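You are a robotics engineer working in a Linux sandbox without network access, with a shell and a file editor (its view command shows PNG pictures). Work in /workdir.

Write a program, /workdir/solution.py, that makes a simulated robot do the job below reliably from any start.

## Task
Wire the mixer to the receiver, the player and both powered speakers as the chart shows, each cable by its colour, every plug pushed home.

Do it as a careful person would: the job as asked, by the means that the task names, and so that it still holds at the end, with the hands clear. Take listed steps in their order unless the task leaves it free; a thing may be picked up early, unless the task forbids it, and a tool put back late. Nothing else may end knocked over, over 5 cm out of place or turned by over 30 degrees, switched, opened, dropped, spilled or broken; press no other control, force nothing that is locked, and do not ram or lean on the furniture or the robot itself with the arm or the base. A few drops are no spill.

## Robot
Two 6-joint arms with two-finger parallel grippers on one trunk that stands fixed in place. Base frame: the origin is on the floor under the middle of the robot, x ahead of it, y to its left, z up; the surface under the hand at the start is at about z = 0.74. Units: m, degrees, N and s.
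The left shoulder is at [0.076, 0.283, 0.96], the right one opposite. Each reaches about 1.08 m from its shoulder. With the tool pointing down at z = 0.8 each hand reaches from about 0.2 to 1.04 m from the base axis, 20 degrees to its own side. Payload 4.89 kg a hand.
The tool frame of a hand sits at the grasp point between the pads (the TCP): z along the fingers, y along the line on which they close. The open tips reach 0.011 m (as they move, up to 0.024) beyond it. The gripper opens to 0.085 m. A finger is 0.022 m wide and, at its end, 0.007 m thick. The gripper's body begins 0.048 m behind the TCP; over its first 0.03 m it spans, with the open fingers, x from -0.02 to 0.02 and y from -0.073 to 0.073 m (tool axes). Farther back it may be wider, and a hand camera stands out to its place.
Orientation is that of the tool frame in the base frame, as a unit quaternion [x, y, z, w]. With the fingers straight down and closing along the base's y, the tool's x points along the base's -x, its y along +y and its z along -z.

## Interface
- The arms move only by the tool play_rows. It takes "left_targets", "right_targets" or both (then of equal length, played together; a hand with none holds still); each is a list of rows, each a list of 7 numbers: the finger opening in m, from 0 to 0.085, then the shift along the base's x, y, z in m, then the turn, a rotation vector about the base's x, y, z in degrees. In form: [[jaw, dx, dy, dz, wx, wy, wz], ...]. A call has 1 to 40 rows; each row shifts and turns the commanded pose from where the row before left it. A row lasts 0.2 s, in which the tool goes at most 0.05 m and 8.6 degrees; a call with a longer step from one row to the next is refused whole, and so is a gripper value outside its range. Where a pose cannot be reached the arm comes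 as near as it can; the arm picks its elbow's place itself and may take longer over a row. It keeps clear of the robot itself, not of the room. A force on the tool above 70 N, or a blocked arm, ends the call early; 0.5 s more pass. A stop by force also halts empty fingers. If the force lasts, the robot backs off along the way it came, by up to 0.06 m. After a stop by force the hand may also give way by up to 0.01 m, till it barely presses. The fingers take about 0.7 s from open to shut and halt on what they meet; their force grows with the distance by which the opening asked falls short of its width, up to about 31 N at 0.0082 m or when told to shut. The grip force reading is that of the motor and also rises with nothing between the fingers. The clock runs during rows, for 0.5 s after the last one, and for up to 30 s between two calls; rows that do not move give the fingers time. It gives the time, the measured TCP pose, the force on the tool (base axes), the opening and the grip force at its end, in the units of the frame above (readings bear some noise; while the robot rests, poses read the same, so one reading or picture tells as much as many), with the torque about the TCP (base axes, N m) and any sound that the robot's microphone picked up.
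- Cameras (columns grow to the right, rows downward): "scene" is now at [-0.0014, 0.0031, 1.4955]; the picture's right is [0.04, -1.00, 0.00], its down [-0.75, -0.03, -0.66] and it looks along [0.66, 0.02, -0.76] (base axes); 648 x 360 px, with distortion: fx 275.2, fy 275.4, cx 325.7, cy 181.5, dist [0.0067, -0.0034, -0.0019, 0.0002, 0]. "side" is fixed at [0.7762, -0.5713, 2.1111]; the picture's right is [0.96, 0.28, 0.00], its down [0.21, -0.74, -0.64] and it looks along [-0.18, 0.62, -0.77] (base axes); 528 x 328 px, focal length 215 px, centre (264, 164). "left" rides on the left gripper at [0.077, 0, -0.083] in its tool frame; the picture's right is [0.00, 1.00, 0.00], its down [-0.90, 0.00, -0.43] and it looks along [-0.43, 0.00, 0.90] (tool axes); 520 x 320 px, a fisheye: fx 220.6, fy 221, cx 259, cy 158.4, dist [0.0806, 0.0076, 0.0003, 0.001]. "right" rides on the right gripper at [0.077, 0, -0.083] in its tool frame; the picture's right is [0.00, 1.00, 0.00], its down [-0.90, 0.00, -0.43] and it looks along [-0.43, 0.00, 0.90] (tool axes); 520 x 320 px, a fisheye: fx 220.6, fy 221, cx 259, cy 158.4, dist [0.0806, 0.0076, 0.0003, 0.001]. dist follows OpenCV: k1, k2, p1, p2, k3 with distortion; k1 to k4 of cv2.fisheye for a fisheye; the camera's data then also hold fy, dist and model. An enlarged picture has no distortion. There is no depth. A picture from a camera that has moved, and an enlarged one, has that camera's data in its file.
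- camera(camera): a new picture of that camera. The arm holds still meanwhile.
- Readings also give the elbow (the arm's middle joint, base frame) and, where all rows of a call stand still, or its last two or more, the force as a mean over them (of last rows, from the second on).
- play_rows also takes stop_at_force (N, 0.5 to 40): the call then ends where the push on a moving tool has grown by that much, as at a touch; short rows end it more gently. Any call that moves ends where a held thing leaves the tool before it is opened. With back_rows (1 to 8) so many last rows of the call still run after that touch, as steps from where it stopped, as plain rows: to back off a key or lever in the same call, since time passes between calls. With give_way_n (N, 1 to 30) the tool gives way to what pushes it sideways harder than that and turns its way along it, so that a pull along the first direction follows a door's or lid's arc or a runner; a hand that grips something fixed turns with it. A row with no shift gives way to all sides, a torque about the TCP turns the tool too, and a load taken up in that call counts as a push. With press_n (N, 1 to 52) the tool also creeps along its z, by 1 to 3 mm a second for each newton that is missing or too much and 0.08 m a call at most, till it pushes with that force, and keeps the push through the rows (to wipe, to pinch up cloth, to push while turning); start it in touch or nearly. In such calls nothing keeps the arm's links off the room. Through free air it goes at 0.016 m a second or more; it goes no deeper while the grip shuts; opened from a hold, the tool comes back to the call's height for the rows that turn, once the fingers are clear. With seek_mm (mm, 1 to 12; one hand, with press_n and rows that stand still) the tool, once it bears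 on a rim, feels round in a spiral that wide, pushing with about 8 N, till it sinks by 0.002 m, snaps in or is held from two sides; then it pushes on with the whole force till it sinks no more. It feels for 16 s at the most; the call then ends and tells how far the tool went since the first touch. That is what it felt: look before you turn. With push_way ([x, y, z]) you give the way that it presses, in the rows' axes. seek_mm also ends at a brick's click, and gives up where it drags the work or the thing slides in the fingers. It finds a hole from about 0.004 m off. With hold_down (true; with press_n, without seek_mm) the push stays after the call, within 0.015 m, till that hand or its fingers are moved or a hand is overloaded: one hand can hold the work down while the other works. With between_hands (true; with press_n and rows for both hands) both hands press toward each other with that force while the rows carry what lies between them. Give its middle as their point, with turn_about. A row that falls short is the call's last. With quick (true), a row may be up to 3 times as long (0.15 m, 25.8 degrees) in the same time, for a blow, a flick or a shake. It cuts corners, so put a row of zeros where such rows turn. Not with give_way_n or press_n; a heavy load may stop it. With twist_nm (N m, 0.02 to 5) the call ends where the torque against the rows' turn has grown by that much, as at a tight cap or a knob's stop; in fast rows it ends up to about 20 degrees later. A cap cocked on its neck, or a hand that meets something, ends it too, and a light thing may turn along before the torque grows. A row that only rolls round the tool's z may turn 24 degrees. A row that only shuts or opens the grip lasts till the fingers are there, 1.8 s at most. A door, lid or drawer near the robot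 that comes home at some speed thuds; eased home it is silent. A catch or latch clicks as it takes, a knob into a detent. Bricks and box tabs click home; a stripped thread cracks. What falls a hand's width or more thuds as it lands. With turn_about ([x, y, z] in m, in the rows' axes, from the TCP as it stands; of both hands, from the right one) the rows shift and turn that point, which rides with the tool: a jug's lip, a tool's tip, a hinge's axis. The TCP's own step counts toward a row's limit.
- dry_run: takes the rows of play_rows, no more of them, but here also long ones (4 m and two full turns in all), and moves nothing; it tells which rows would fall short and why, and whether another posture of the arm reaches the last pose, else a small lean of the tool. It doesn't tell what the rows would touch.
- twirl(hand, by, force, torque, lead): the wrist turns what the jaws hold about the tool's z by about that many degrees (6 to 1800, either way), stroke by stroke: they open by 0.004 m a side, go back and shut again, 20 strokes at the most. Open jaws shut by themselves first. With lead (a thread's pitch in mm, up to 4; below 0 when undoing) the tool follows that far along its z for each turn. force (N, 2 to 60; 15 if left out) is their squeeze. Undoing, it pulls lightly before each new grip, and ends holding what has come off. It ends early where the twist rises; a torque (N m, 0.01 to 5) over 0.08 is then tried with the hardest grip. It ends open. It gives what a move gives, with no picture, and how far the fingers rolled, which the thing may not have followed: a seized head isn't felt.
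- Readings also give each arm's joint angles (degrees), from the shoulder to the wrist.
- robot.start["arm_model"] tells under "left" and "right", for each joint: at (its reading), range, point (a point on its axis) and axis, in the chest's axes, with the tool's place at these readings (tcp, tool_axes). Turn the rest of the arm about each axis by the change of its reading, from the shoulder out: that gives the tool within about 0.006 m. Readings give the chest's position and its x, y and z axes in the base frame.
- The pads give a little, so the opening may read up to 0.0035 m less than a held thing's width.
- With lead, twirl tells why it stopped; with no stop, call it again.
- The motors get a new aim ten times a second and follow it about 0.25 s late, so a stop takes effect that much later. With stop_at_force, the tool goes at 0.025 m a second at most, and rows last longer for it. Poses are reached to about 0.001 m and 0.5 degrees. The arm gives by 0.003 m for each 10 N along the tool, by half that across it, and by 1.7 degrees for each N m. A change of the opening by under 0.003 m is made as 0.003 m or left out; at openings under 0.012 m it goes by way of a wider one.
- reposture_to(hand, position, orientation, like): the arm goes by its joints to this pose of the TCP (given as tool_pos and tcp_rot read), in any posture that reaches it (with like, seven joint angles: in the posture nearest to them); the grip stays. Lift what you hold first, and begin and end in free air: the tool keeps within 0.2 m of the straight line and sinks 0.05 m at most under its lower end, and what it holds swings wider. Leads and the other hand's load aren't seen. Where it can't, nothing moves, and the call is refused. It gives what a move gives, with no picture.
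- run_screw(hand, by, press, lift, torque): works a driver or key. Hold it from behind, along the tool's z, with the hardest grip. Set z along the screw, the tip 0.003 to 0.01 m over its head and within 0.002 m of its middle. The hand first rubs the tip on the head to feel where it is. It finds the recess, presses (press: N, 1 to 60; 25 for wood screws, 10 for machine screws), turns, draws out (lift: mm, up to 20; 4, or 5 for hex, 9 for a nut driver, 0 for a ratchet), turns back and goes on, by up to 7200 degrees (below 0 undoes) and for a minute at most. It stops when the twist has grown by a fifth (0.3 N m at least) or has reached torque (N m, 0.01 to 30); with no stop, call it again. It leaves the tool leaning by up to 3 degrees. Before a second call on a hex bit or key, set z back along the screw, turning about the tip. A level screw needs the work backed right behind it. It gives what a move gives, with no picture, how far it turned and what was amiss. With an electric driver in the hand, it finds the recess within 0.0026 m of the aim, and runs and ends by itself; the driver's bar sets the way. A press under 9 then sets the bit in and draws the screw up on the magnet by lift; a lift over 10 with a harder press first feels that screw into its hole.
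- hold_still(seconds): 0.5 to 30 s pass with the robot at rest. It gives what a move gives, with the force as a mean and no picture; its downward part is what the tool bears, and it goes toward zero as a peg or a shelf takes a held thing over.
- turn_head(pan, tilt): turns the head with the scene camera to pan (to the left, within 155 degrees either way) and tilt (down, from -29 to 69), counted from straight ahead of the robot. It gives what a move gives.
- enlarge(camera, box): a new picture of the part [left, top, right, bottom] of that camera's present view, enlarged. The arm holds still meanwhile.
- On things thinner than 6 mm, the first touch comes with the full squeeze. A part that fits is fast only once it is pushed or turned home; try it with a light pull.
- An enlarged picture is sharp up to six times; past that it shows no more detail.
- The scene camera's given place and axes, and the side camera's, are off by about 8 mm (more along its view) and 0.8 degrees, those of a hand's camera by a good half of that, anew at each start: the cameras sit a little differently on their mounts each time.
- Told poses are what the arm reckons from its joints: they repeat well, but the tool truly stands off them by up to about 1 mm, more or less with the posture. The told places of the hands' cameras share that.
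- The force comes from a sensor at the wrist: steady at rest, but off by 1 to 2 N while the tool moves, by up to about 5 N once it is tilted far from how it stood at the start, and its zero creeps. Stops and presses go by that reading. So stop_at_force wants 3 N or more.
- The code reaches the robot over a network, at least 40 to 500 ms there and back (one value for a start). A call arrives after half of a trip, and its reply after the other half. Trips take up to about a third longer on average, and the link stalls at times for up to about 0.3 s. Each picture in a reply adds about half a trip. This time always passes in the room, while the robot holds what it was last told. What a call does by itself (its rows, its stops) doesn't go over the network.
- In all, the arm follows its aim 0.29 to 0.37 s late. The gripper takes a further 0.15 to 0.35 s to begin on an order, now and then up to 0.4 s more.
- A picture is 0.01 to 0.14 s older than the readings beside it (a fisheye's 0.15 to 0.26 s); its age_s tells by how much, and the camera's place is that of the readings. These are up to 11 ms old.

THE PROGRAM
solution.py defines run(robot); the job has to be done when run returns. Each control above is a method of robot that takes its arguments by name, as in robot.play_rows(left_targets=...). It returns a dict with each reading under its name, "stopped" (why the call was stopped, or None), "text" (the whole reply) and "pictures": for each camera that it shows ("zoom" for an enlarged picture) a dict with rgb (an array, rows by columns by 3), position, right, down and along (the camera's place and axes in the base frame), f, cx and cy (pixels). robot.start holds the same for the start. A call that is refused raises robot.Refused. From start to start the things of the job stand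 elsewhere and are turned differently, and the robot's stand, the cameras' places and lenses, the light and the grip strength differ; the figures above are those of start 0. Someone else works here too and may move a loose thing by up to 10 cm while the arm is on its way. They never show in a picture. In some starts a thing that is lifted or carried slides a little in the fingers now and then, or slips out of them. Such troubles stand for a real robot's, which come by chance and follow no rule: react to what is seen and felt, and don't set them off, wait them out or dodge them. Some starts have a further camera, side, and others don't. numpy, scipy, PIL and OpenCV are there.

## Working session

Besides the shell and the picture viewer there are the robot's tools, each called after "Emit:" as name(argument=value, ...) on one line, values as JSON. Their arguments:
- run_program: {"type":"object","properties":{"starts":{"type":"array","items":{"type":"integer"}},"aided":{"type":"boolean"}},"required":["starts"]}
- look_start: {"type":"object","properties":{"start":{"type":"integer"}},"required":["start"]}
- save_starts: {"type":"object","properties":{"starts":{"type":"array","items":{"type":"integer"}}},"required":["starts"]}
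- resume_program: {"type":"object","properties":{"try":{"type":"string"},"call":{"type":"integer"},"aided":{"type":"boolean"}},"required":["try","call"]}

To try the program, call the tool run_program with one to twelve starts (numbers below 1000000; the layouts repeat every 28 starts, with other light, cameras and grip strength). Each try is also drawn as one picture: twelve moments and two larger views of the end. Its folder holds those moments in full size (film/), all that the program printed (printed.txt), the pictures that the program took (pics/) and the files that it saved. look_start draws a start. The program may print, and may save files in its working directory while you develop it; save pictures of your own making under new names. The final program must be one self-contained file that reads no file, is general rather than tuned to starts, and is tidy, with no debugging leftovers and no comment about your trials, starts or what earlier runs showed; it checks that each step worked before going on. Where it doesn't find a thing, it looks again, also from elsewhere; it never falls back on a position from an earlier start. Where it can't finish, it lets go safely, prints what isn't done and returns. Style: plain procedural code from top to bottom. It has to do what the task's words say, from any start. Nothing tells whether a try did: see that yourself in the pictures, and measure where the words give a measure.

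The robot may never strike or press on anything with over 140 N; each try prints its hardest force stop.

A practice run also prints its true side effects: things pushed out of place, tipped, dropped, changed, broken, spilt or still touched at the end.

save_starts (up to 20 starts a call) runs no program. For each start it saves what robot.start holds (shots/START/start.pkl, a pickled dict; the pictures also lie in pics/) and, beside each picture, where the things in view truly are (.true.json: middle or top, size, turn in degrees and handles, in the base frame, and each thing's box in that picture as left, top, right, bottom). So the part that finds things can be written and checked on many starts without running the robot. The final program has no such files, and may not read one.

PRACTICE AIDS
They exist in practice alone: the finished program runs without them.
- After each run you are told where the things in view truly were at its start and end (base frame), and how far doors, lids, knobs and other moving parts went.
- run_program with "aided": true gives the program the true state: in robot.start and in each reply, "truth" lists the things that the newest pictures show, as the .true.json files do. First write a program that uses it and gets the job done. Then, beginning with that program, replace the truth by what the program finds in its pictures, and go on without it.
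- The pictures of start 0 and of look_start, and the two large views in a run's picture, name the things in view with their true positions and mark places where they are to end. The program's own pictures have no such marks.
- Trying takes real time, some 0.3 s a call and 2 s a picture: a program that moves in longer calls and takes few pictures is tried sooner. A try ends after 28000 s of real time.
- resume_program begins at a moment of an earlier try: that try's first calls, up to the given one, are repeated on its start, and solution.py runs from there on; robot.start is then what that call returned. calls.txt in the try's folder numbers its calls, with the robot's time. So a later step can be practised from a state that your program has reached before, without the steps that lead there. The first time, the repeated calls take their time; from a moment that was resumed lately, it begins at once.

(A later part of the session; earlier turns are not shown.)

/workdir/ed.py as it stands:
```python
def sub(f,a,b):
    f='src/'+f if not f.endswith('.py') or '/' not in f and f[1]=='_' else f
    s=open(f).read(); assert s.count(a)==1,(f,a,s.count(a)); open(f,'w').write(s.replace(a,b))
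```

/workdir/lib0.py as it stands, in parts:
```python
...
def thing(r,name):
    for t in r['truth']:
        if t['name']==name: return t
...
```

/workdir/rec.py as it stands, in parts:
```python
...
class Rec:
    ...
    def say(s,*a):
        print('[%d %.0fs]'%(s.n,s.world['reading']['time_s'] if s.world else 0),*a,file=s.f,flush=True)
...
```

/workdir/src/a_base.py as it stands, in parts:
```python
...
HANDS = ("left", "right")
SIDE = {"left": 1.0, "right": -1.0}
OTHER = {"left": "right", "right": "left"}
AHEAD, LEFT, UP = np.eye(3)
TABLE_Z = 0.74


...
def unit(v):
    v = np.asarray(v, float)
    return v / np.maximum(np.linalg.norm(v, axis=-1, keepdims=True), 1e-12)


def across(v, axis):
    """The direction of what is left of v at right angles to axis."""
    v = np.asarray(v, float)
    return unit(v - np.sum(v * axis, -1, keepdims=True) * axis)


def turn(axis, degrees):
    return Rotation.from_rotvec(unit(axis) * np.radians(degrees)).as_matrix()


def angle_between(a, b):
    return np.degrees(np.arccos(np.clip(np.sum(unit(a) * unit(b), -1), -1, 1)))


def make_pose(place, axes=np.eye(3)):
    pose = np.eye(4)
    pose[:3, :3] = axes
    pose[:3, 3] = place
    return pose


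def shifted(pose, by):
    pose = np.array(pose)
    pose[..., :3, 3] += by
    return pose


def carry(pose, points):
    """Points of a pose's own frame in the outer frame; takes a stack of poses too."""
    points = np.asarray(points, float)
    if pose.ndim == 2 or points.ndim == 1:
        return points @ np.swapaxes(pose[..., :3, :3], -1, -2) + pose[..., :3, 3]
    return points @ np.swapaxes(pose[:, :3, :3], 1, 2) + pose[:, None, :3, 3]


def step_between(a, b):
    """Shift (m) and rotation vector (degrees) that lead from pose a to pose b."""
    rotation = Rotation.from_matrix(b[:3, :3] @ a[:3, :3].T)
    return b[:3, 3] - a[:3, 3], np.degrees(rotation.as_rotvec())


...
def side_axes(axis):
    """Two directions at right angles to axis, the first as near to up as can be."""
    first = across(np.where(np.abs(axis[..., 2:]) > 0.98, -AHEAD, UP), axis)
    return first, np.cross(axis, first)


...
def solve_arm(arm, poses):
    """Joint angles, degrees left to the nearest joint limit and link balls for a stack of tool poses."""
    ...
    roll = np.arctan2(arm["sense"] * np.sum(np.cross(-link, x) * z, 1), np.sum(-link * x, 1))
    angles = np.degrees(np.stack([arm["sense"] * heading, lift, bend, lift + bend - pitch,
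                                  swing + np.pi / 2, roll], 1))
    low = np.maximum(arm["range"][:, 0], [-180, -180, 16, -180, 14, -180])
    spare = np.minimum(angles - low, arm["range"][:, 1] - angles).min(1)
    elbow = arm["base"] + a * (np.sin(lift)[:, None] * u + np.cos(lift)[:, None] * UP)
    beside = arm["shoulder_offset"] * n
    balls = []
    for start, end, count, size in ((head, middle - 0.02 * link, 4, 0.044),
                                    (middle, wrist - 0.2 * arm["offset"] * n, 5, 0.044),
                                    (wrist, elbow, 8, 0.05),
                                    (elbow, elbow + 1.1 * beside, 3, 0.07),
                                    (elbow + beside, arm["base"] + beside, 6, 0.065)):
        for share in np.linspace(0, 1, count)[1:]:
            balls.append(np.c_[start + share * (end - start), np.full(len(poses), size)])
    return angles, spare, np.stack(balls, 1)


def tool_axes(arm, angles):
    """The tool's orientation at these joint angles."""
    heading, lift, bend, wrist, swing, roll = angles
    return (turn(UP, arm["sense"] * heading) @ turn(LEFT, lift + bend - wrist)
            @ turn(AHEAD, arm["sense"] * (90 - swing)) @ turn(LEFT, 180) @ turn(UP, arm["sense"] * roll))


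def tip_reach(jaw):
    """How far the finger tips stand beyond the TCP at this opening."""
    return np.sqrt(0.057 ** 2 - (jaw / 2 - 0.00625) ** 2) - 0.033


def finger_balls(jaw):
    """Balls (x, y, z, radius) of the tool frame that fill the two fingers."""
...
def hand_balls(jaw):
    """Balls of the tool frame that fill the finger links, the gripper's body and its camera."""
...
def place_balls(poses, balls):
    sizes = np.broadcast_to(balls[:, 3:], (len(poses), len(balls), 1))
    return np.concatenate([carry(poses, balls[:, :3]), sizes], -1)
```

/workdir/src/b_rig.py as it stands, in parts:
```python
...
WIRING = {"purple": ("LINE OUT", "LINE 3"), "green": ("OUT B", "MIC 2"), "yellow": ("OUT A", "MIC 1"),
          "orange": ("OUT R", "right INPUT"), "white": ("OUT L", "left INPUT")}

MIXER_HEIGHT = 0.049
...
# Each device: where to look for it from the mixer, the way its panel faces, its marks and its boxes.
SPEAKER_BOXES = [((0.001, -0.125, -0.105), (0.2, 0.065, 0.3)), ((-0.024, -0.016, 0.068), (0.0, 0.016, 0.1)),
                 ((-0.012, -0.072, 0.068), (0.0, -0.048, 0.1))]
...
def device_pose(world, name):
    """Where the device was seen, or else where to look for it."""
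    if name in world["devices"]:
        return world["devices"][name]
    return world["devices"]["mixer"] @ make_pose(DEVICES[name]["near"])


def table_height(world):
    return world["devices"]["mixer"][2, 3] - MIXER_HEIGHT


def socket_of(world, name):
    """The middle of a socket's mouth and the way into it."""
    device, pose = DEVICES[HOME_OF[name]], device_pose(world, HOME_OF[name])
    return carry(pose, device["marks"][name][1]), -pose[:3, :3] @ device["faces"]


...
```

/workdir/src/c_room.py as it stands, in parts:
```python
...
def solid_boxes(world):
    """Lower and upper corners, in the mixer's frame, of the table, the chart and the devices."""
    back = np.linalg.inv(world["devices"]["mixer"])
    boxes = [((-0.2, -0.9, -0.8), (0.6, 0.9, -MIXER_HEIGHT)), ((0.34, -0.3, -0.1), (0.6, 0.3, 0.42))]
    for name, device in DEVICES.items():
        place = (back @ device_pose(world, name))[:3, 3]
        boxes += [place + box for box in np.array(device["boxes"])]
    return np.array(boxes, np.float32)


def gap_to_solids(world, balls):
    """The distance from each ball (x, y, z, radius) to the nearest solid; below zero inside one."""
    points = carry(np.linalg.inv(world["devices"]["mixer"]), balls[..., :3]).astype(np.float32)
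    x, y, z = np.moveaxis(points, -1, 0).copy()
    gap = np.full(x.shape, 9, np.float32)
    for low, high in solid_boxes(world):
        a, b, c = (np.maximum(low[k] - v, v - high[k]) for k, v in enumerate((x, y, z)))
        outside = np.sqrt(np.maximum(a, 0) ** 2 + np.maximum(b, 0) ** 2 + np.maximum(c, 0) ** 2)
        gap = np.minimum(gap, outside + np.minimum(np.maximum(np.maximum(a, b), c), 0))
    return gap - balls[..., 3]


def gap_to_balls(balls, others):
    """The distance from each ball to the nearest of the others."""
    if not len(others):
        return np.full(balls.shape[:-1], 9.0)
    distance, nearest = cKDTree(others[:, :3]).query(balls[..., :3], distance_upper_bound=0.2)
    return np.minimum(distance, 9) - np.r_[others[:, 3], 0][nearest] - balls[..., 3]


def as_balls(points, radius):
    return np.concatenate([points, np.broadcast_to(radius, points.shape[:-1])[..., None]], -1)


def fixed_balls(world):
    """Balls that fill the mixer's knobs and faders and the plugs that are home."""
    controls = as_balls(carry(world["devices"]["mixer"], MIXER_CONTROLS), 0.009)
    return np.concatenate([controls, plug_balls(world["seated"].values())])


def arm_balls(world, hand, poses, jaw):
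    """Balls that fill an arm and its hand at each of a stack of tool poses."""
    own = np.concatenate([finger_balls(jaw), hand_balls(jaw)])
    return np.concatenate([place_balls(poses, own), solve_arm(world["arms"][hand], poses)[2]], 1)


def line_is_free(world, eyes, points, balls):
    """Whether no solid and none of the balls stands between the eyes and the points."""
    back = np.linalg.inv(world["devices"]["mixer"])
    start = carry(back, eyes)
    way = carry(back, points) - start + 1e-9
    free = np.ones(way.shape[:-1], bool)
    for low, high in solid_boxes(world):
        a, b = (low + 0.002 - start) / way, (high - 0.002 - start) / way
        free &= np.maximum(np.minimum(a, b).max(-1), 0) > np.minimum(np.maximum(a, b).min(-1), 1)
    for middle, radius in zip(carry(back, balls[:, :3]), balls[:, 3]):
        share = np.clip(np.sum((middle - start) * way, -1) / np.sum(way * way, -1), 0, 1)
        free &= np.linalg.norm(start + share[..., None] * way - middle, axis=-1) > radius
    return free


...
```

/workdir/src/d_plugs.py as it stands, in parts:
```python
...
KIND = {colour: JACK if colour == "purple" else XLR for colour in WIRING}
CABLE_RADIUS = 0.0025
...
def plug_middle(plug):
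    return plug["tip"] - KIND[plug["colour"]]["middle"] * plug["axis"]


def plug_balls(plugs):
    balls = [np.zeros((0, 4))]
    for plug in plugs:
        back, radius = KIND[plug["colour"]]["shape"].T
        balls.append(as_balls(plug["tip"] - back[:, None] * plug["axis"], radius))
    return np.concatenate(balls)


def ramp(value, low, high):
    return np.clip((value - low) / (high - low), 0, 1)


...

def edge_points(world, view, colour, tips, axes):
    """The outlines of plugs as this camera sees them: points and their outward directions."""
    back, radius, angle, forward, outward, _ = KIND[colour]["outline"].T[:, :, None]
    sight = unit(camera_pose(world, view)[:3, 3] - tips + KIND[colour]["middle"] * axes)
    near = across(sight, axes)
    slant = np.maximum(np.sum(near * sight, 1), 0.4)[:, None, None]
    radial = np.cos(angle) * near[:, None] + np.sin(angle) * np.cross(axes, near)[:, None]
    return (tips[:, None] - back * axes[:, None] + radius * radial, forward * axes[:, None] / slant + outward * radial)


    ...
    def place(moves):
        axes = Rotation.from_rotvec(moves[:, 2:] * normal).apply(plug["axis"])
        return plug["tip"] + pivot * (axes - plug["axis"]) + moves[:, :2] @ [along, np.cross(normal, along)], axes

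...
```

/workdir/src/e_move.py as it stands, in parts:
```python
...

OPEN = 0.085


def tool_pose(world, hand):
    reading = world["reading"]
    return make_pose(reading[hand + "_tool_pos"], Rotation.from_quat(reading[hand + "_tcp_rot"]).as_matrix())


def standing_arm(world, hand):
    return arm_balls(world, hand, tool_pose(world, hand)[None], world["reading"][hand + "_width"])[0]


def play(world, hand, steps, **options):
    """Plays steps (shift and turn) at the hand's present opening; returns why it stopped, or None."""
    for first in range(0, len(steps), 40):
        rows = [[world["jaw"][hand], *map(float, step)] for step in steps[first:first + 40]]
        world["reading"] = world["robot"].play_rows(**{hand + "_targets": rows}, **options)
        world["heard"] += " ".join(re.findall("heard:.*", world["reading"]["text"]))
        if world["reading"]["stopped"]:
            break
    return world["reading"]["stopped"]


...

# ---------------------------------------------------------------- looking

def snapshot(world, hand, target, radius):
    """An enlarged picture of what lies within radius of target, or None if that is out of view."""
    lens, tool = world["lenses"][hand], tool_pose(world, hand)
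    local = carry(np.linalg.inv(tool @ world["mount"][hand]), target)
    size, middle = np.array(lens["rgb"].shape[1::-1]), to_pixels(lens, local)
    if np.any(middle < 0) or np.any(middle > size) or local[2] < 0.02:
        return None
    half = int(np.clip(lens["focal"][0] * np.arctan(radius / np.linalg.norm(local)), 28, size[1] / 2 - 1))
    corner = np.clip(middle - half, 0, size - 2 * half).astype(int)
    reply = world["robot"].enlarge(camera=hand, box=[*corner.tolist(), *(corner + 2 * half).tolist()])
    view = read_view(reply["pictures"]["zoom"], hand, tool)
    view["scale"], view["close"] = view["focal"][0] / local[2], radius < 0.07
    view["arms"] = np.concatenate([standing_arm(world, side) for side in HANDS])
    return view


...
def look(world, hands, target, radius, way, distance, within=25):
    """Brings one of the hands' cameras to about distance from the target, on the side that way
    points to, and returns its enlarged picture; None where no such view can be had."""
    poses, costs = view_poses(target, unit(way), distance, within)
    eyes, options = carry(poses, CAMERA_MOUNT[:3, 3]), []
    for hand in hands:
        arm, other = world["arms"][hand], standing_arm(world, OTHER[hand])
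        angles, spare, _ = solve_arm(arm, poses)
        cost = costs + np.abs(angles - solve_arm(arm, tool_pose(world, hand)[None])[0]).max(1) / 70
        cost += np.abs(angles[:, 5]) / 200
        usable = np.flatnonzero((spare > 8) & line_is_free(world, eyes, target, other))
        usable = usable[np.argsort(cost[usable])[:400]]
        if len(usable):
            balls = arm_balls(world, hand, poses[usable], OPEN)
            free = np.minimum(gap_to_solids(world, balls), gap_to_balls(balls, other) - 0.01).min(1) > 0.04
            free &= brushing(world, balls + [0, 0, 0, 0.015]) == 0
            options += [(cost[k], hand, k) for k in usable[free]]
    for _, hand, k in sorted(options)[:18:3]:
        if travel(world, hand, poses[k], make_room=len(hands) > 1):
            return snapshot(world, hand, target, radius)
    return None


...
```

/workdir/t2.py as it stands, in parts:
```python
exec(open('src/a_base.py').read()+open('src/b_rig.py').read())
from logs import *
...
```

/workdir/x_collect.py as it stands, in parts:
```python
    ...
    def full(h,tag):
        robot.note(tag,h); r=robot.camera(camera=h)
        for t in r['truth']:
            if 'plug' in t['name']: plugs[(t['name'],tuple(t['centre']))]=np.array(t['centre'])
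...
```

```bash
cd /workdir && cp -r src src_v010 && cat > e1.py <<'E'
from ed import sub
sub('a_base.py','''    for start, end, count, size in ((head, middle - 0.02 * link, 4, 0.044),
                                    (middle, wrist - 0.2 * arm["offset"] * n, 5, 0.044),
                                    (wrist, elbow, 8, 0.05),''','''    for start, end, count, size in ((head + 0.03 * link, middle - 0.02 * link, 5, 0.06),
                                    (middle, wrist - 0.2 * arm["offset"] * n, 5, 0.06),
                                    (wrist, elbow, 8, 0.06),''')
sub('b_rig.py','(0.2, 0.065, 0.3))','(0.2, 0.065, 0.265))')
sub('b_rig.py','''          "orange": ("OUT R", "right INPUT"), "white": ("OUT L", "left INPUT")}
''','''          "white": ("OUT L", "left INPUT"), "orange": ("OUT R", "right INPUT")}
CABLE_LENGTH = {"purple": 0.41, "green": 0.41, "yellow": 0.41, "white": 0.55, "orange": 0.47}
''')
sub('b_rig.py','''def socket_of(world, name):''','''def from_mixer(world, points):
    return carry(np.linalg.inv(world["devices"]["mixer"]), points)


def socket_of(world, name):''')
sub('c_room.py','''    points = carry(np.linalg.inv(world["devices"]["mixer"]), balls[..., :3]).astype(np.float32)
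    x, y, z = np.moveaxis(points, -1, 0).copy()''','''    x, y, z = np.moveaxis(from_mixer(world, balls[..., :3]), -1, 0).astype(np.float32, order="C")''')
sub('c_room.py','''    back = np.linalg.inv(world["devices"]["mixer"])
    boxes = [''','''    boxes = [''')
sub('c_room.py','''(back @ device_pose(world, name))[:3, 3]''','''from_mixer(world, device_pose(world, name)[:3, 3])''')
sub('c_room.py','''    back = np.linalg.inv(world["devices"]["mixer"])
    start = carry(back, eyes)
    way = carry(back, points) - start + 1e-9''','''    start = from_mixer(world, eyes)
    way = from_mixer(world, points) - start + 1e-9''')
sub('c_room.py','''zip(carry(back, balls[:, :3]), balls[:, 3])''','''zip(from_mixer(world, balls[:, :3]), balls[:, 3])''')

s=open('src/e_move.py').read()
a=s.index('def play(world'); b=s.index('# ---------------------------------------------------------------- looking')
s=s[:a]+'''def listen(world, reply):
    """Notes the sounds that a reply tells of, and passes it on."""
    world["heard"].update(re.findall("snap|pop", " ".join(re.findall("heard:.*", reply["text"]))))
    return reply


def play(world, hand, steps, **options):
    """Plays steps (shift and turn) at the hand's present opening; returns why it stopped, or None."""
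    for first in range(0, len(steps), 40):
        rows = [[world["jaw"][hand], *map(float, step)] for step in steps[first:first + 40]]
        world["reading"] = listen(world, world["robot"].play_rows(**{hand + "_targets": rows}, **options))
        if world["reading"]["stopped"]:
            break
    return world["reading"]["stopped"]


def set_jaw(world, hand, width):
    world["jaw"][hand] = float(width)
    play(world, hand, np.zeros((3, 6)))


def follow(world, hand, poses, pace=0.045, **options):
    """Moves straight from pose to pose, by at most pace (m) a row; returns why it stopped, or None."""
    steps, last = [], tool_pose(world, hand)
    for pose in poses:
        shift, rotation = step_between(last, pose)
        count = int(max(np.linalg.norm(shift) / pace, np.linalg.norm(rotation) / 8.4)) + 1
        steps += [np.r_[shift, rotation] / count] * count
        last = pose
    return play(world, hand, steps + [np.zeros(6)], **options)


def backed_off(poses, by):
    return shifted(poses, -by * poses[..., :3, 2])


def outer_plug(pose, plug):
    """A plug given in a pose's own frame, in the outer frame."""
    return {**plug, "tip": carry(pose, plug["tip"]), "axis": pose[:3, :3] @ plug["axis"]}


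def is_holding(world, hand):
    width = world["held"][hand]["width"]
    return max(width - 0.006, 0.0008) < world["reading"][hand + "_width"] < width + 0.002


def room_at(world, hand, poses, jaw):
    """For each pose the gap (m) that the fingers keep from all that is fixed, the gap that the rest
    of the arm keeps, and the joint angles; the gaps are below zero where it can't be reached."""
    angles, spare, links = solve_arm(world["arms"][hand], poses)
    fingers = finger_balls(jaw)
    balls = np.concatenate([place_balls(poses, np.concatenate([fingers, hand_balls(jaw)])), links], 1)
    gaps = np.minimum(gap_to_solids(world, balls), gap_to_balls(balls, fixed_balls(world)))
    gaps[spare < 2] = -1
    return gaps[:, :len(fingers)].min(1), gaps[:, len(fingers):].min(1), angles


def brushing(world, balls, ignore=None):
    """For each pose's balls, how deep (m) they reach into the cables; plugged cables count more."""
    depth = np.zeros(len(balls))
    for colour, points in world["cables"].items():
        if colour != ignore:
            plugged = len(anchors(world, colour))
            depth += (1 + plugged) * np.maximum(-gap_to_balls(balls, as_balls(points, CABLE_RADIUS)).min(1), 0)
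    return depth


def anchors(world, colour):
    """The tails of a cable's plugs that are home."""
    return [plug_tail(world["seated"][socket]) for socket in WIRING[colour] if socket in world["seated"]]


def routes(world, hand, start, goal):
    """Ways from start to goal as stacks of poses."""
    arm = world["arms"][hand]
    first, last = solve_arm(arm, np.array([start, goal]))[0]
    a, b = start[:3, 3], goal[:3, 3]
    turning = angle_between(*np.array([start, goal])[:, :3, :3].swapaxes(1, 2)).max() + 0.3 * np.abs(last - first).max()
    corners = [(a, b)]
    for rise, back in ((0.01, 0), (0.05, 0), (0.03, 0.05), (0.1, 0), (0.07, 0.11), (0.16, 0.04), (0.22, 0.12)):
        height = max(min(a[2], b[2]) + rise, min(max(a[2], b[2]) + rise, 1.12))
        corners.append([np.array([p[0] - back, p[1], max(p[2], height)]) for p in (a, b)])
    for over_a, over_b in corners:
        poses = [start]
        for p, q, low, high in ((a, over_a, 0, 0), (over_a, over_b, 0, 1), (over_b, b, 1, 1)):
            count = int(np.ceil(max(np.linalg.norm(q - p) / 0.03, (high - low) * (turning + 0.1) / 8)))
            for share in np.linspace(0, 1, count + 1)[1:]:
                angles = first + (low + share * (high - low)) * (last - first)
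                poses.append(make_pose(p + share * (q - p), tool_axes(arm, angles)))
        yield np.array(poses[:-1] + [goal])


def rate_route(world, hand, poses):
    """What a way costs (endless if it isn't free), which of its steps call for feeling the way,
    and the gap that it keeps from the other arm."""
    held, balls = world["held"].get(hand), arm_balls(world, hand, poses, world["jaw"][hand])
    *gaps, angles = room_at(world, hand, poses, world["jaw"][hand])
    low = np.min(balls[..., 2] - balls[..., 3], 1) < table_height(world) + 0.16
    wary, cost = (np.min(gaps, 0) < 0.02) | (low & bool(world["seated"])) | bool(held), 0
    if held:
        load = place_balls(poses, plug_balls([held]))
        balls = np.concatenate([balls, load], 1)
        gaps.append(np.minimum(gap_to_solids(world, load), gap_to_balls(load, fixed_balls(world))).min(1))
        cost += ramp(from_mixer(world, load[..., :3])[..., 0].min(), -0.1, -0.2)
        for anchor in anchors(world, held["colour"]):
            cost += 2 * ramp(np.linalg.norm(load[:, -1, :3] - anchor, axis=1).max() / CABLE_LENGTH[held["colour"]], 0.7, 1)
    gaps, wary = np.array(gaps), wary[1:] | wary[:-1]
    least = np.clip(np.minimum(gaps[:, :1], gaps[:, -1:]), -0.02, 0.004) - 0.003
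    if np.any(gaps[:, 1:] < least) or gaps[:2, -1].min() < -0.001 or np.abs(np.diff(angles, axis=0)).max() > 45:
        return np.inf, wary, 0
    apart = gap_to_balls(balls[1:], standing_arm(world, OTHER[hand])).min()
    cost += np.linalg.norm(np.diff(poses[:, :3, 3], axis=0), axis=1) @ (1 + wary) + 0.5 * (apart < 0.01)
    cost += 0.1 * ramp(gaps, 0.02, 0).sum() + 8 * brushing(world, balls, held and held["colour"]).sum()
    return cost, wary, apart


def drive(world, hand, poses, wary):
    """Follows a way; where it meets with something it goes back a little. Tells whether it got through."""
    for careful, part in itertools.groupby(range(1, len(poses)), lambda k: wary[k - 1]):
        if follow(world, hand, poses[list(part)], **({"stop_at_force": SNAG} if careful else {})):
            here = np.argmin(np.sum(((poses - tool_pose(world, hand)) * [0.2, 0.2, 0.2, 1]) ** 2, (1, 2)))
            follow(world, hand, poses[max(here - 2, 0):max(here, 1)][::-1], stop_at_force=2 * SNAG)
            return False
    return True


def travel(world, hand, goal, make_room=True):
    """Takes a hand to a pose by a free way, parking the other if need be; tells whether it got there."""
    for rank in range(3):
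        if hand in world["held"] and not is_holding(world, hand):
            return False
        ways = list(routes(world, hand, tool_pose(world, hand), goal))
        poses = sorted(ways, key=lambda poses: rate_route(world, hand, poses)[0])[rank]
        cost, wary, apart = rate_route(world, hand, poses)
        if np.isfinite(cost) and apart < 0.01 and make_room and park(world, OTHER[hand]):
            cost, wary, apart = rate_route(world, hand, poses)
        if not np.isfinite(cost) or apart <= 0:
            R.say('no route', hand, rank, round(cost, 1), round(apart, 3))  # dev
            return False
        if drive(world, hand, poses, wary):
            shift, rotation = step_between(tool_pose(world, hand), goal)
            return np.linalg.norm(shift) < 0.008 and np.linalg.norm(rotation) < 4
    return False


def park(world, hand):
    rest = make_pose([0.4, 0.56 * SIDE[hand], 1.1], turn(UP, 20 * SIDE[hand]) @ turn(LEFT, 180))
    return travel(world, hand, rest, make_room=False)


def withdraw(world, hand, distance):
    """Draws a hand back along its own length as far as there is room, and rolls it free of a cable that catches."""
    poses = backed_off(np.array([tool_pose(world, hand)] * 8), np.linspace(0.02, distance, 8)[:, None])
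    fingers, rest, angles = room_at(world, hand, poses, world["jaw"][hand])
    apart = gap_to_balls(arm_balls(world, hand, poses, world["jaw"][hand]), standing_arm(world, OTHER[hand])).min(1)
    goal = poses[np.cumprod(np.min([fingers, rest, apart], 0)[1:] > -0.001).sum()]
    for roll in np.sign(angles[0, 5]) * SIDE[hand] * np.array([45, 45, -120]):
        if not follow(world, hand, [shifted(goal, 0.004 * UP)], stop_at_force=SNAG):
            return
        slack = backed_off(tool_pose(world, hand), -0.015)
        follow(world, hand, [slack], stop_at_force=SNAG)
        rolled = np.array([slack @ make_pose(0, turn(UP, share * roll)) for share in (0.25, 0.5, 0.75, 1)])
        if np.min(room_at(world, hand, rolled, world["jaw"][hand])[:2]) > 0.003:
            follow(world, hand, rolled, stop_at_force=SNAG)
            goal = make_pose(goal[:3, 3], tool_pose(world, hand)[:3, :3])


'''+s[b:]
open('src/e_move.py','w').write(s)
sub('e_move.py','OPEN = 0.085\n','OPEN = 0.085\nSNAG = 10\n')
sub('e_move.py','''    reply = world["robot"].enlarge(camera=hand, box=[*corner.tolist(), *(corner + 2 * half).tolist()])''','''    reply = listen(world, world["robot"].enlarge(camera=hand, box=[*corner.tolist(), *(corner + 2 * half).tolist()]))''')
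sub('e_move.py','''gap_to_balls(balls, other) - 0.01).min(1) > 0.04''','''gap_to_balls(balls, other)).min(1) > 0.03''')
sub('e_move.py','''make_room=len(hands) > 1):
''','''make_room=len(hands) > 1):
            if world["jaw"][hand] < OPEN:
                set_jaw(world, hand, OPEN)
''')
sub('d_plugs.py','''def plug_balls(plugs):''','''def plug_tail(plug):
    return plug["tip"] - KIND[plug["colour"]]["length"] * plug["axis"]


def plug_balls(plugs):''')
sub('d_plugs.py','''def edge_points(''','''def lead_of(world, plug):
    """The points of a plug's cable in their order from its tail on, as far as they can be followed."""
    points, path, way = world["cables"].get(plug["colour"], NOTHING), [plug_tail(plug)], -plug["axis"]
    while len(points):
        distance, bend = np.linalg.norm(points - path[-1], axis=1), angle_between(points - path[-1], way)
        cost = np.where((distance > 0.005) & (bend < 85), (distance + 0.005) * (1 + (bend / 45) ** 2), 1)
        if cost.min() > 0.09:
            break
        path.append(points[np.argmin(cost)])
        way = unit(0.012 * way + path[-1] - path[-2])
        points = points[distance > 0.005]
    return np.array(path)


def edge_points(''')
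sub('a_base.py','TABLE_Z = 0.74\n','NOTHING = np.zeros((0, 3))\nTABLE_Z = 0.74\n')
E
python3 e1.py
cat > src/f_plan.py <<'E'


# ---------------------------------------------------------------- planning grips

WORKING_LEANS = (36, 46, 56, 66)
STANDOFF = 0.045


def plug_frame(plug):
    """The pose with its origin at the plug's tip and its z along the plug."""
    return make_pose(plug["tip"], np.stack([*side_axes(plug["axis"]), plug["axis"]], 1))


def plug_shift(old, new):
    """The shortest motion that takes one pose of a plug to another."""
    rotation = turn(np.cross(old["axis"], new["axis"]), angle_between(old["axis"], new["axis"]))
    return make_pose(new["tip"] - rotation @ old["tip"], rotation)


def seated_plug(world, colour, socket):
    mouth, way = socket_of(world, socket)
    return {"colour": colour, "tip": mouth + KIND[colour]["depth"] * way, "axis": way}


def other_cables(world, colour):
    return np.concatenate([NOTHING] + [points for other, points in world["cables"].items() if other != colour])


def clutter_near(world, colour, own):
    """Points of the cables and loose plugs round some balls that hold a part of the cable of this colour."""
    cable = world["cables"].get(colour, NOTHING)
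    points = [other_cables(world, colour), cable[gap_to_balls(as_balls(cable, 0.0), own) > 0]]
    for plug in itertools.chain(*world["plugs"].values()):
        if plug["colour"] != colour or gap_to_balls(as_balls(plug_middle(plug), 0.0), own) > 0:
            balls, (up, side) = plug_balls([plug]), side_axes(plug["axis"])
            points += [balls[:, :3] + (balls[:, 3:] - CABLE_RADIUS) * way for way in (up, side, -side)]
    points = np.concatenate(points)
    return points[gap_to_balls(as_balls(points, 0.07), own) < 0]


def caught_by_fingers(poses, jaws, points):
    """For each pose, how many of the points lie between the fingers or in their way."""
    local = carry(np.linalg.inv(poses), points)
    return np.sum((np.abs(local[..., 0]) < 0.0135) & (np.abs(local[..., 1]) < np.reshape(jaws, (-1, 1)) / 2 + 0.009)
                  & (local[..., 2] < 0.025) & (local[..., 2] > -0.05), 1)


def grips_on(world, point, axis, width, leans, clutter):
    """Grips on a round thing just behind a point of its axis, the best for each side and lean. lean is the
    angle of the tool to the axis, bite how far the fingers reach past it, slack their play about the thing."""
    up, side = side_axes(axis)
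    ways = list(itertools.product(leans, [-8, 8, *range(-180, 180, 15)]))
    depths = list(itertools.product([0.015, 0.013, 0.011, *np.arange(0.0098, width / 5, -0.0007)],
                                    (max(0.013, 0.024 - width), max(0.006, 0.016 - width))))
    lean, roll, bite, slack = np.array([way + depth for way in ways for depth in depths]).T[..., None]
    sin, cos = np.abs(np.sin(np.radians(lean))), np.cos(np.radians(lean))
    out = np.cos(np.radians(roll)) * up + np.sin(np.radians(roll)) * side
    z, x = cos * axis - sin * out, np.sign(lean) * (sin * axis + cos * out)
    end = point - 0.011 * sin * axis - (bite - 0.011 * np.abs(cos)) * out
    poses = np.tile(np.eye(4), (len(end), 1, 1))
    poses[:, :3] = np.stack([x, np.cross(z, x), z, end - tip_reach(width) * z], -1)
    jaws = width + slack[:, 0]
    cost = (0.63 * width / bite[:, 0]) ** 2 + 0.005 / slack[:, 0] + 1.5 * caught_by_fingers(poses, jaws, clutter)
    for jaw in np.unique(jaws):
        balls = place_balls(poses[jaws == jaw], np.concatenate([finger_balls(width), finger_balls(jaw)]))
        gap = np.minimum(gap_to_solids(world, balls), gap_to_balls(balls, fixed_balls(world))).min(1)
        cost[jaws == jaw] += np.where(gap > 0.0002, 0, np.inf)
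    best = cost.reshape(len(ways), -1).argmin(1) + np.arange(len(ways)) * len(depths)
    return [{"cost": cost[k], "pose": poses[k], "jaw": jaws[k], "lean": lean[k, 0], "width": width}
            for k in best if np.isfinite(cost[k])]


def plug_grips(world, plug, front, leans):
    """Grips on a plug that leave so much of its front free."""
    kind = KIND[plug["colour"]]
    own = as_balls(plug["tip"] - np.arange(0.02, kind["length"] + 0.02, 0.006)[:, None] * plug["axis"], 0.009)
    return grips_on(world, plug["tip"] - front * plug["axis"], plug["axis"], 2 * kind["radius"], leans,
                    clutter_near(world, plug["colour"], own))


def lead_grips(world, plug):
    """Grips on the cable behind a plug; the farther back, the more they cost."""
    path, grips = lead_of(world, plug), []
    gone = np.r_[0, np.cumsum(np.linalg.norm(np.diff(path, axis=0), axis=1))]
    for along in np.arange(0.014, min(gone[-1] - 0.008, 0.24), 0.016):
        piece = np.array([np.interp(along + np.linspace(-0.02, 0.02, 9), gone, values) for values in path.T]).T
        point, axis = piece[2:-2].mean(0), unit(piece[:3].sum(0) - piece[-3:].sum(0))
        clutter = clutter_near(world, plug["colour"], as_balls(piece, 0.007))
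        grips += [{**grip, "cost": grip["cost"] + 3 + 40 * along}
                  for grip in grips_on(world, point + 0.011 * axis, axis, 2 * CABLE_RADIUS, (90, -90, 60, -120), clutter)]
    return grips


def arm_costs(world, hand, poses, jaw, ignore=None):
    """What it costs to bring the hand along its z to each pose; endless where that can't be done."""
    cost = np.zeros(len(poses))
    for stack in (poses, backed_off(poses, STANDOFF)):
        fingers, rest, angles = room_at(world, hand, stack, jaw)
        spare = solve_arm(world["arms"][hand], stack)[1]
        cost += np.where((rest > 0.004) & (fingers > -0.0005), ramp(rest, 0.012, 0.004), np.inf)
        cost += 60 * brushing(world, place_balls(stack, hand_balls(jaw)), ignore)
        cost += ramp(spare, 20, 8) + 4 * ramp(spare, 9, 2) + np.abs(angles[:, 0]) / 120
    return cost


def within_reach(world, hand, plug, grips):
    """Those of the grips that this hand can take, with the arm's costs added, the best first."""
    plans = []
    for jaw in {grip["jaw"] for grip in grips}:
        some = [grip for grip in grips if grip["jaw"] == jaw]
        for grip, cost in zip(some, arm_costs(world, hand, np.array([grip["pose"] for grip in some]), jaw)):
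            if np.isfinite(cost):
                cost += grip["cost"] + 4 * times_tried(world, grip["pose"])
                plans.append({**grip, "cost": cost, "hand": hand, "plug": plug})
    return sorted(plans, key=lambda plan: plan["cost"])


def times_tried(world, pose):
    return sum(np.linalg.norm(old[:3, 3] - pose[:3, 3]) < 0.008 and angle_between(old[:3, 2], pose[:3, 2]) < 18
               for old in world["tried"])


def as_held(plan, pose):
    """The plan's plug in the frame of a tool that grips it at this pose."""
    return {**outer_plug(np.linalg.inv(pose), plan["plug"]), "width": plan["width"]}


def seat_poses(world, hand, held, socket):
    """Tool poses, all round, that hold the plug home in the socket, and what each costs."""
    home = seated_plug(world, held["colour"], socket)
    rolls = np.array([make_pose(0, turn(UP, roll)) for roll in range(0, 360, 6)])
    poses, jaw = plug_frame(home) @ rolls @ np.linalg.inv(plug_frame(held)), held["width"] + 0.008
    usual = angle_between(across(-poses[:, :3, 2], home["axis"]), side_axes(home["axis"])[0])
    return poses, (arm_costs(world, hand, shifted(poses, -0.002 * home["axis"]), jaw, held["colour"])
                   + caught_by_fingers(poses, jaw, other_cables(world, held["colour"])) / 2 + usual / 60)


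def winding(world, hand, start, poses):
    """A cost for rolling the hand so far on the way to each pose that the cable may wind round it."""
    rolls = solve_arm(world["arms"][hand], np.concatenate([[start], poses]))[0][:, 5]
    return 5 * ramp(np.abs(rolls[1:] - rolls[0]), 0, 260) ** 2


def plans_to_seat(world, plug, sockets):
    """Grips from which the plug can go straight into whichever of the sockets it is meant for."""
    grips, plans = plug_grips(world, plug, KIND[plug["colour"]]["depth"] + 0.004, WORKING_LEANS), []
    for hand, lean in itertools.product(HANDS, WORKING_LEANS):
        some = within_reach(world, hand, plug, [grip for grip in grips if grip["lean"] == lean])[:3]
        for plan in some:
            seats = [seat_poses(world, hand, as_held(plan, plan["pose"]), socket) for socket in sockets]
            cost = np.mean([np.min(costs + winding(world, hand, plan["pose"], poses)) for poses, costs in seats])
            plans.append({**plan, "cost": plan["cost"] + cost + abs(lean - 48) / 15, "seat": True})
    return plans


def fold_of(plug):
    """Where the fold in the middle of a plug's cable lies if the cable runs straight from the plug."""
    return plug_tail(plug) - CABLE_LENGTH[plug["colour"]] / 2 * plug["axis"]


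def resting_places(world, plug, socket):
    """The best poses of a plug on the open table from which a hand could take it to the socket, and their costs."""
    colour, kind = plug["colour"], KIND[plug["colour"]]
    spots = carry(world["devices"]["mixer"], [(x, y, kind["radius"] - MIXER_HEIGHT) for x in np.arange(-0.11, 0.14, 0.03)
                                              for y in np.arange(-0.42, 0.43, 0.03)])
    walls = gap_to_solids(world, as_balls(spots + 0.04 * UP, 0.0), table=False)
    strain = np.max([0 * walls] + [np.linalg.norm(spots - end, axis=1) for end in anchors(world, colour)], 0)
    costs = 4 * ramp(walls, 0.1, 0.05) + 4 * ramp(strain / CABLE_LENGTH[colour], 0.55, 0.75)
    costs += 4 * ramp(gap_to_balls(as_balls(spots, 0.0), as_balls(other_cables(world, colour), 0.0)), 0.07, 0.02)
    costs += 5 * np.linalg.norm(spots - plug_middle(plug), axis=1)
    chosen = [k for k in np.argsort(costs) if walls[k] > 0.05 and strain[k] < 0.75 * CABLE_LENGTH[colour]][:40]
    rests = [{"colour": colour, "axis": axis, "tip": spot + kind["middle"] * axis}
             for spot in spots[chosen] for axis in (turn(UP, k) @ AHEAD for k in range(0, 360, 20))]
    costs, frames = np.repeat(costs[chosen], 18), np.array([plug_frame(rest) for rest in rests])
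    grips = plug_grips({**world, "cables": {}, "plugs": {}}, rests[0], kind["depth"] + 0.004, [46])
    grip = {**min(grips, key=lambda grip: grip["cost"]), "plug": rests[0]}
    poses, held = frames @ np.linalg.inv(frames[0]) @ grip["pose"], as_held(grip, grip["pose"])
    costs += np.min([arm_costs(world, hand, poses, grip["jaw"], colour) + seat_poses(world, hand, held, socket)[1].min()
                     for hand in HANDS] + [np.full(len(rests), 20)], 0)
    folds = np.array([fold_of(rest) for rest in rests])
    costs += 6 * np.linalg.norm((folds - fold_of(plug))[:, :2], axis=1)
    for end in anchors(world, colour):
        costs += 3 * ramp(np.linalg.norm(folds - end, axis=1) / CABLE_LENGTH[colour], 0.45, 0.85)
    lead = place_balls(frames, np.array([(0.02, 0, -back, 0.02) for back in (0.07, 0.1, 0.13, 0.16)]))
    costs += 0.5 * np.sum(gap_to_solids(world, lead) < 0, 1) + 2 * ramp(from_mixer(world, folds)[:, 0], -0.2, -0.3)
    best = np.argsort(costs)[:300]
    return frames[best], costs[best]


def rest_poses(world, hand, tool, held, places):
    """Tool poses that lay a held plug on each of the places, and what each costs. A plug that is held
    by its cable is only shifted over the table and turned about the vertical."""
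    (frames, costs), plug = places, outer_plug(tool, held)
    if held["width"] > 2 * CABLE_RADIUS:
        side = across(-tool[:3, 2], plug["axis"])
        frame = make_pose(plug["tip"], np.stack([side, np.cross(plug["axis"], side), plug["axis"]], 1))
    else:
        height = min(plug["tip"][2] + 0.01 * abs(plug["axis"][2]), plug_tail(plug)[2])
        frame = plug_frame({"tip": np.r_[plug["tip"][:2], height], "axis": across(plug["axis"], UP)})
    poses, jaw = shifted(frames @ np.linalg.inv(frame) @ tool, 0.002 * UP), held["width"] + 0.008
    poses[:, 2, 3] += np.maximum(0.002 - gap_to_solids(world, place_balls(poses, finger_balls(jaw))).min(1), 0)
    return poses, costs + arm_costs(world, hand, poses, jaw, held["colour"]) + winding(world, hand, tool, poses)


def plans_to_shift(world, plug, socket):
    """Grips, on a plug or its cable, that will do to take it to a better place."""
    leans, plans = (46, 66, 90, 114, -66, -90, -114, -134), []
    grips = [plug_grips(world, plug, KIND[plug["colour"]]["middle"] - ahead, leans) for ahead in (0.011, 0.02, 0.028)]
    places = resting_places(world, plug, socket)
    for hand, some in itertools.product(HANDS, [sum(grips, []), lead_grips(world, plug)]):
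        for plan in within_reach(world, hand, plug, some)[:6]:
            cost = rest_poses(world, hand, plan["pose"], as_held(plan, plan["pose"]), places)[1].min()
            plans.append({**plan, "cost": plan["cost"] + cost, "seat": False})
    return plans
E
cat > e2.py <<'E'
from ed import sub
sub('c_room.py','def gap_to_solids(world, balls):','def gap_to_solids(world, balls, table=True):')
sub('c_room.py','''    for low, high in solid_boxes(world):
        a, b, c''','''    for low, high in solid_boxes(world)[0 if table else 1:]:
        a, b, c''')
E
python3 e2.py
```

```text
(no output)
```

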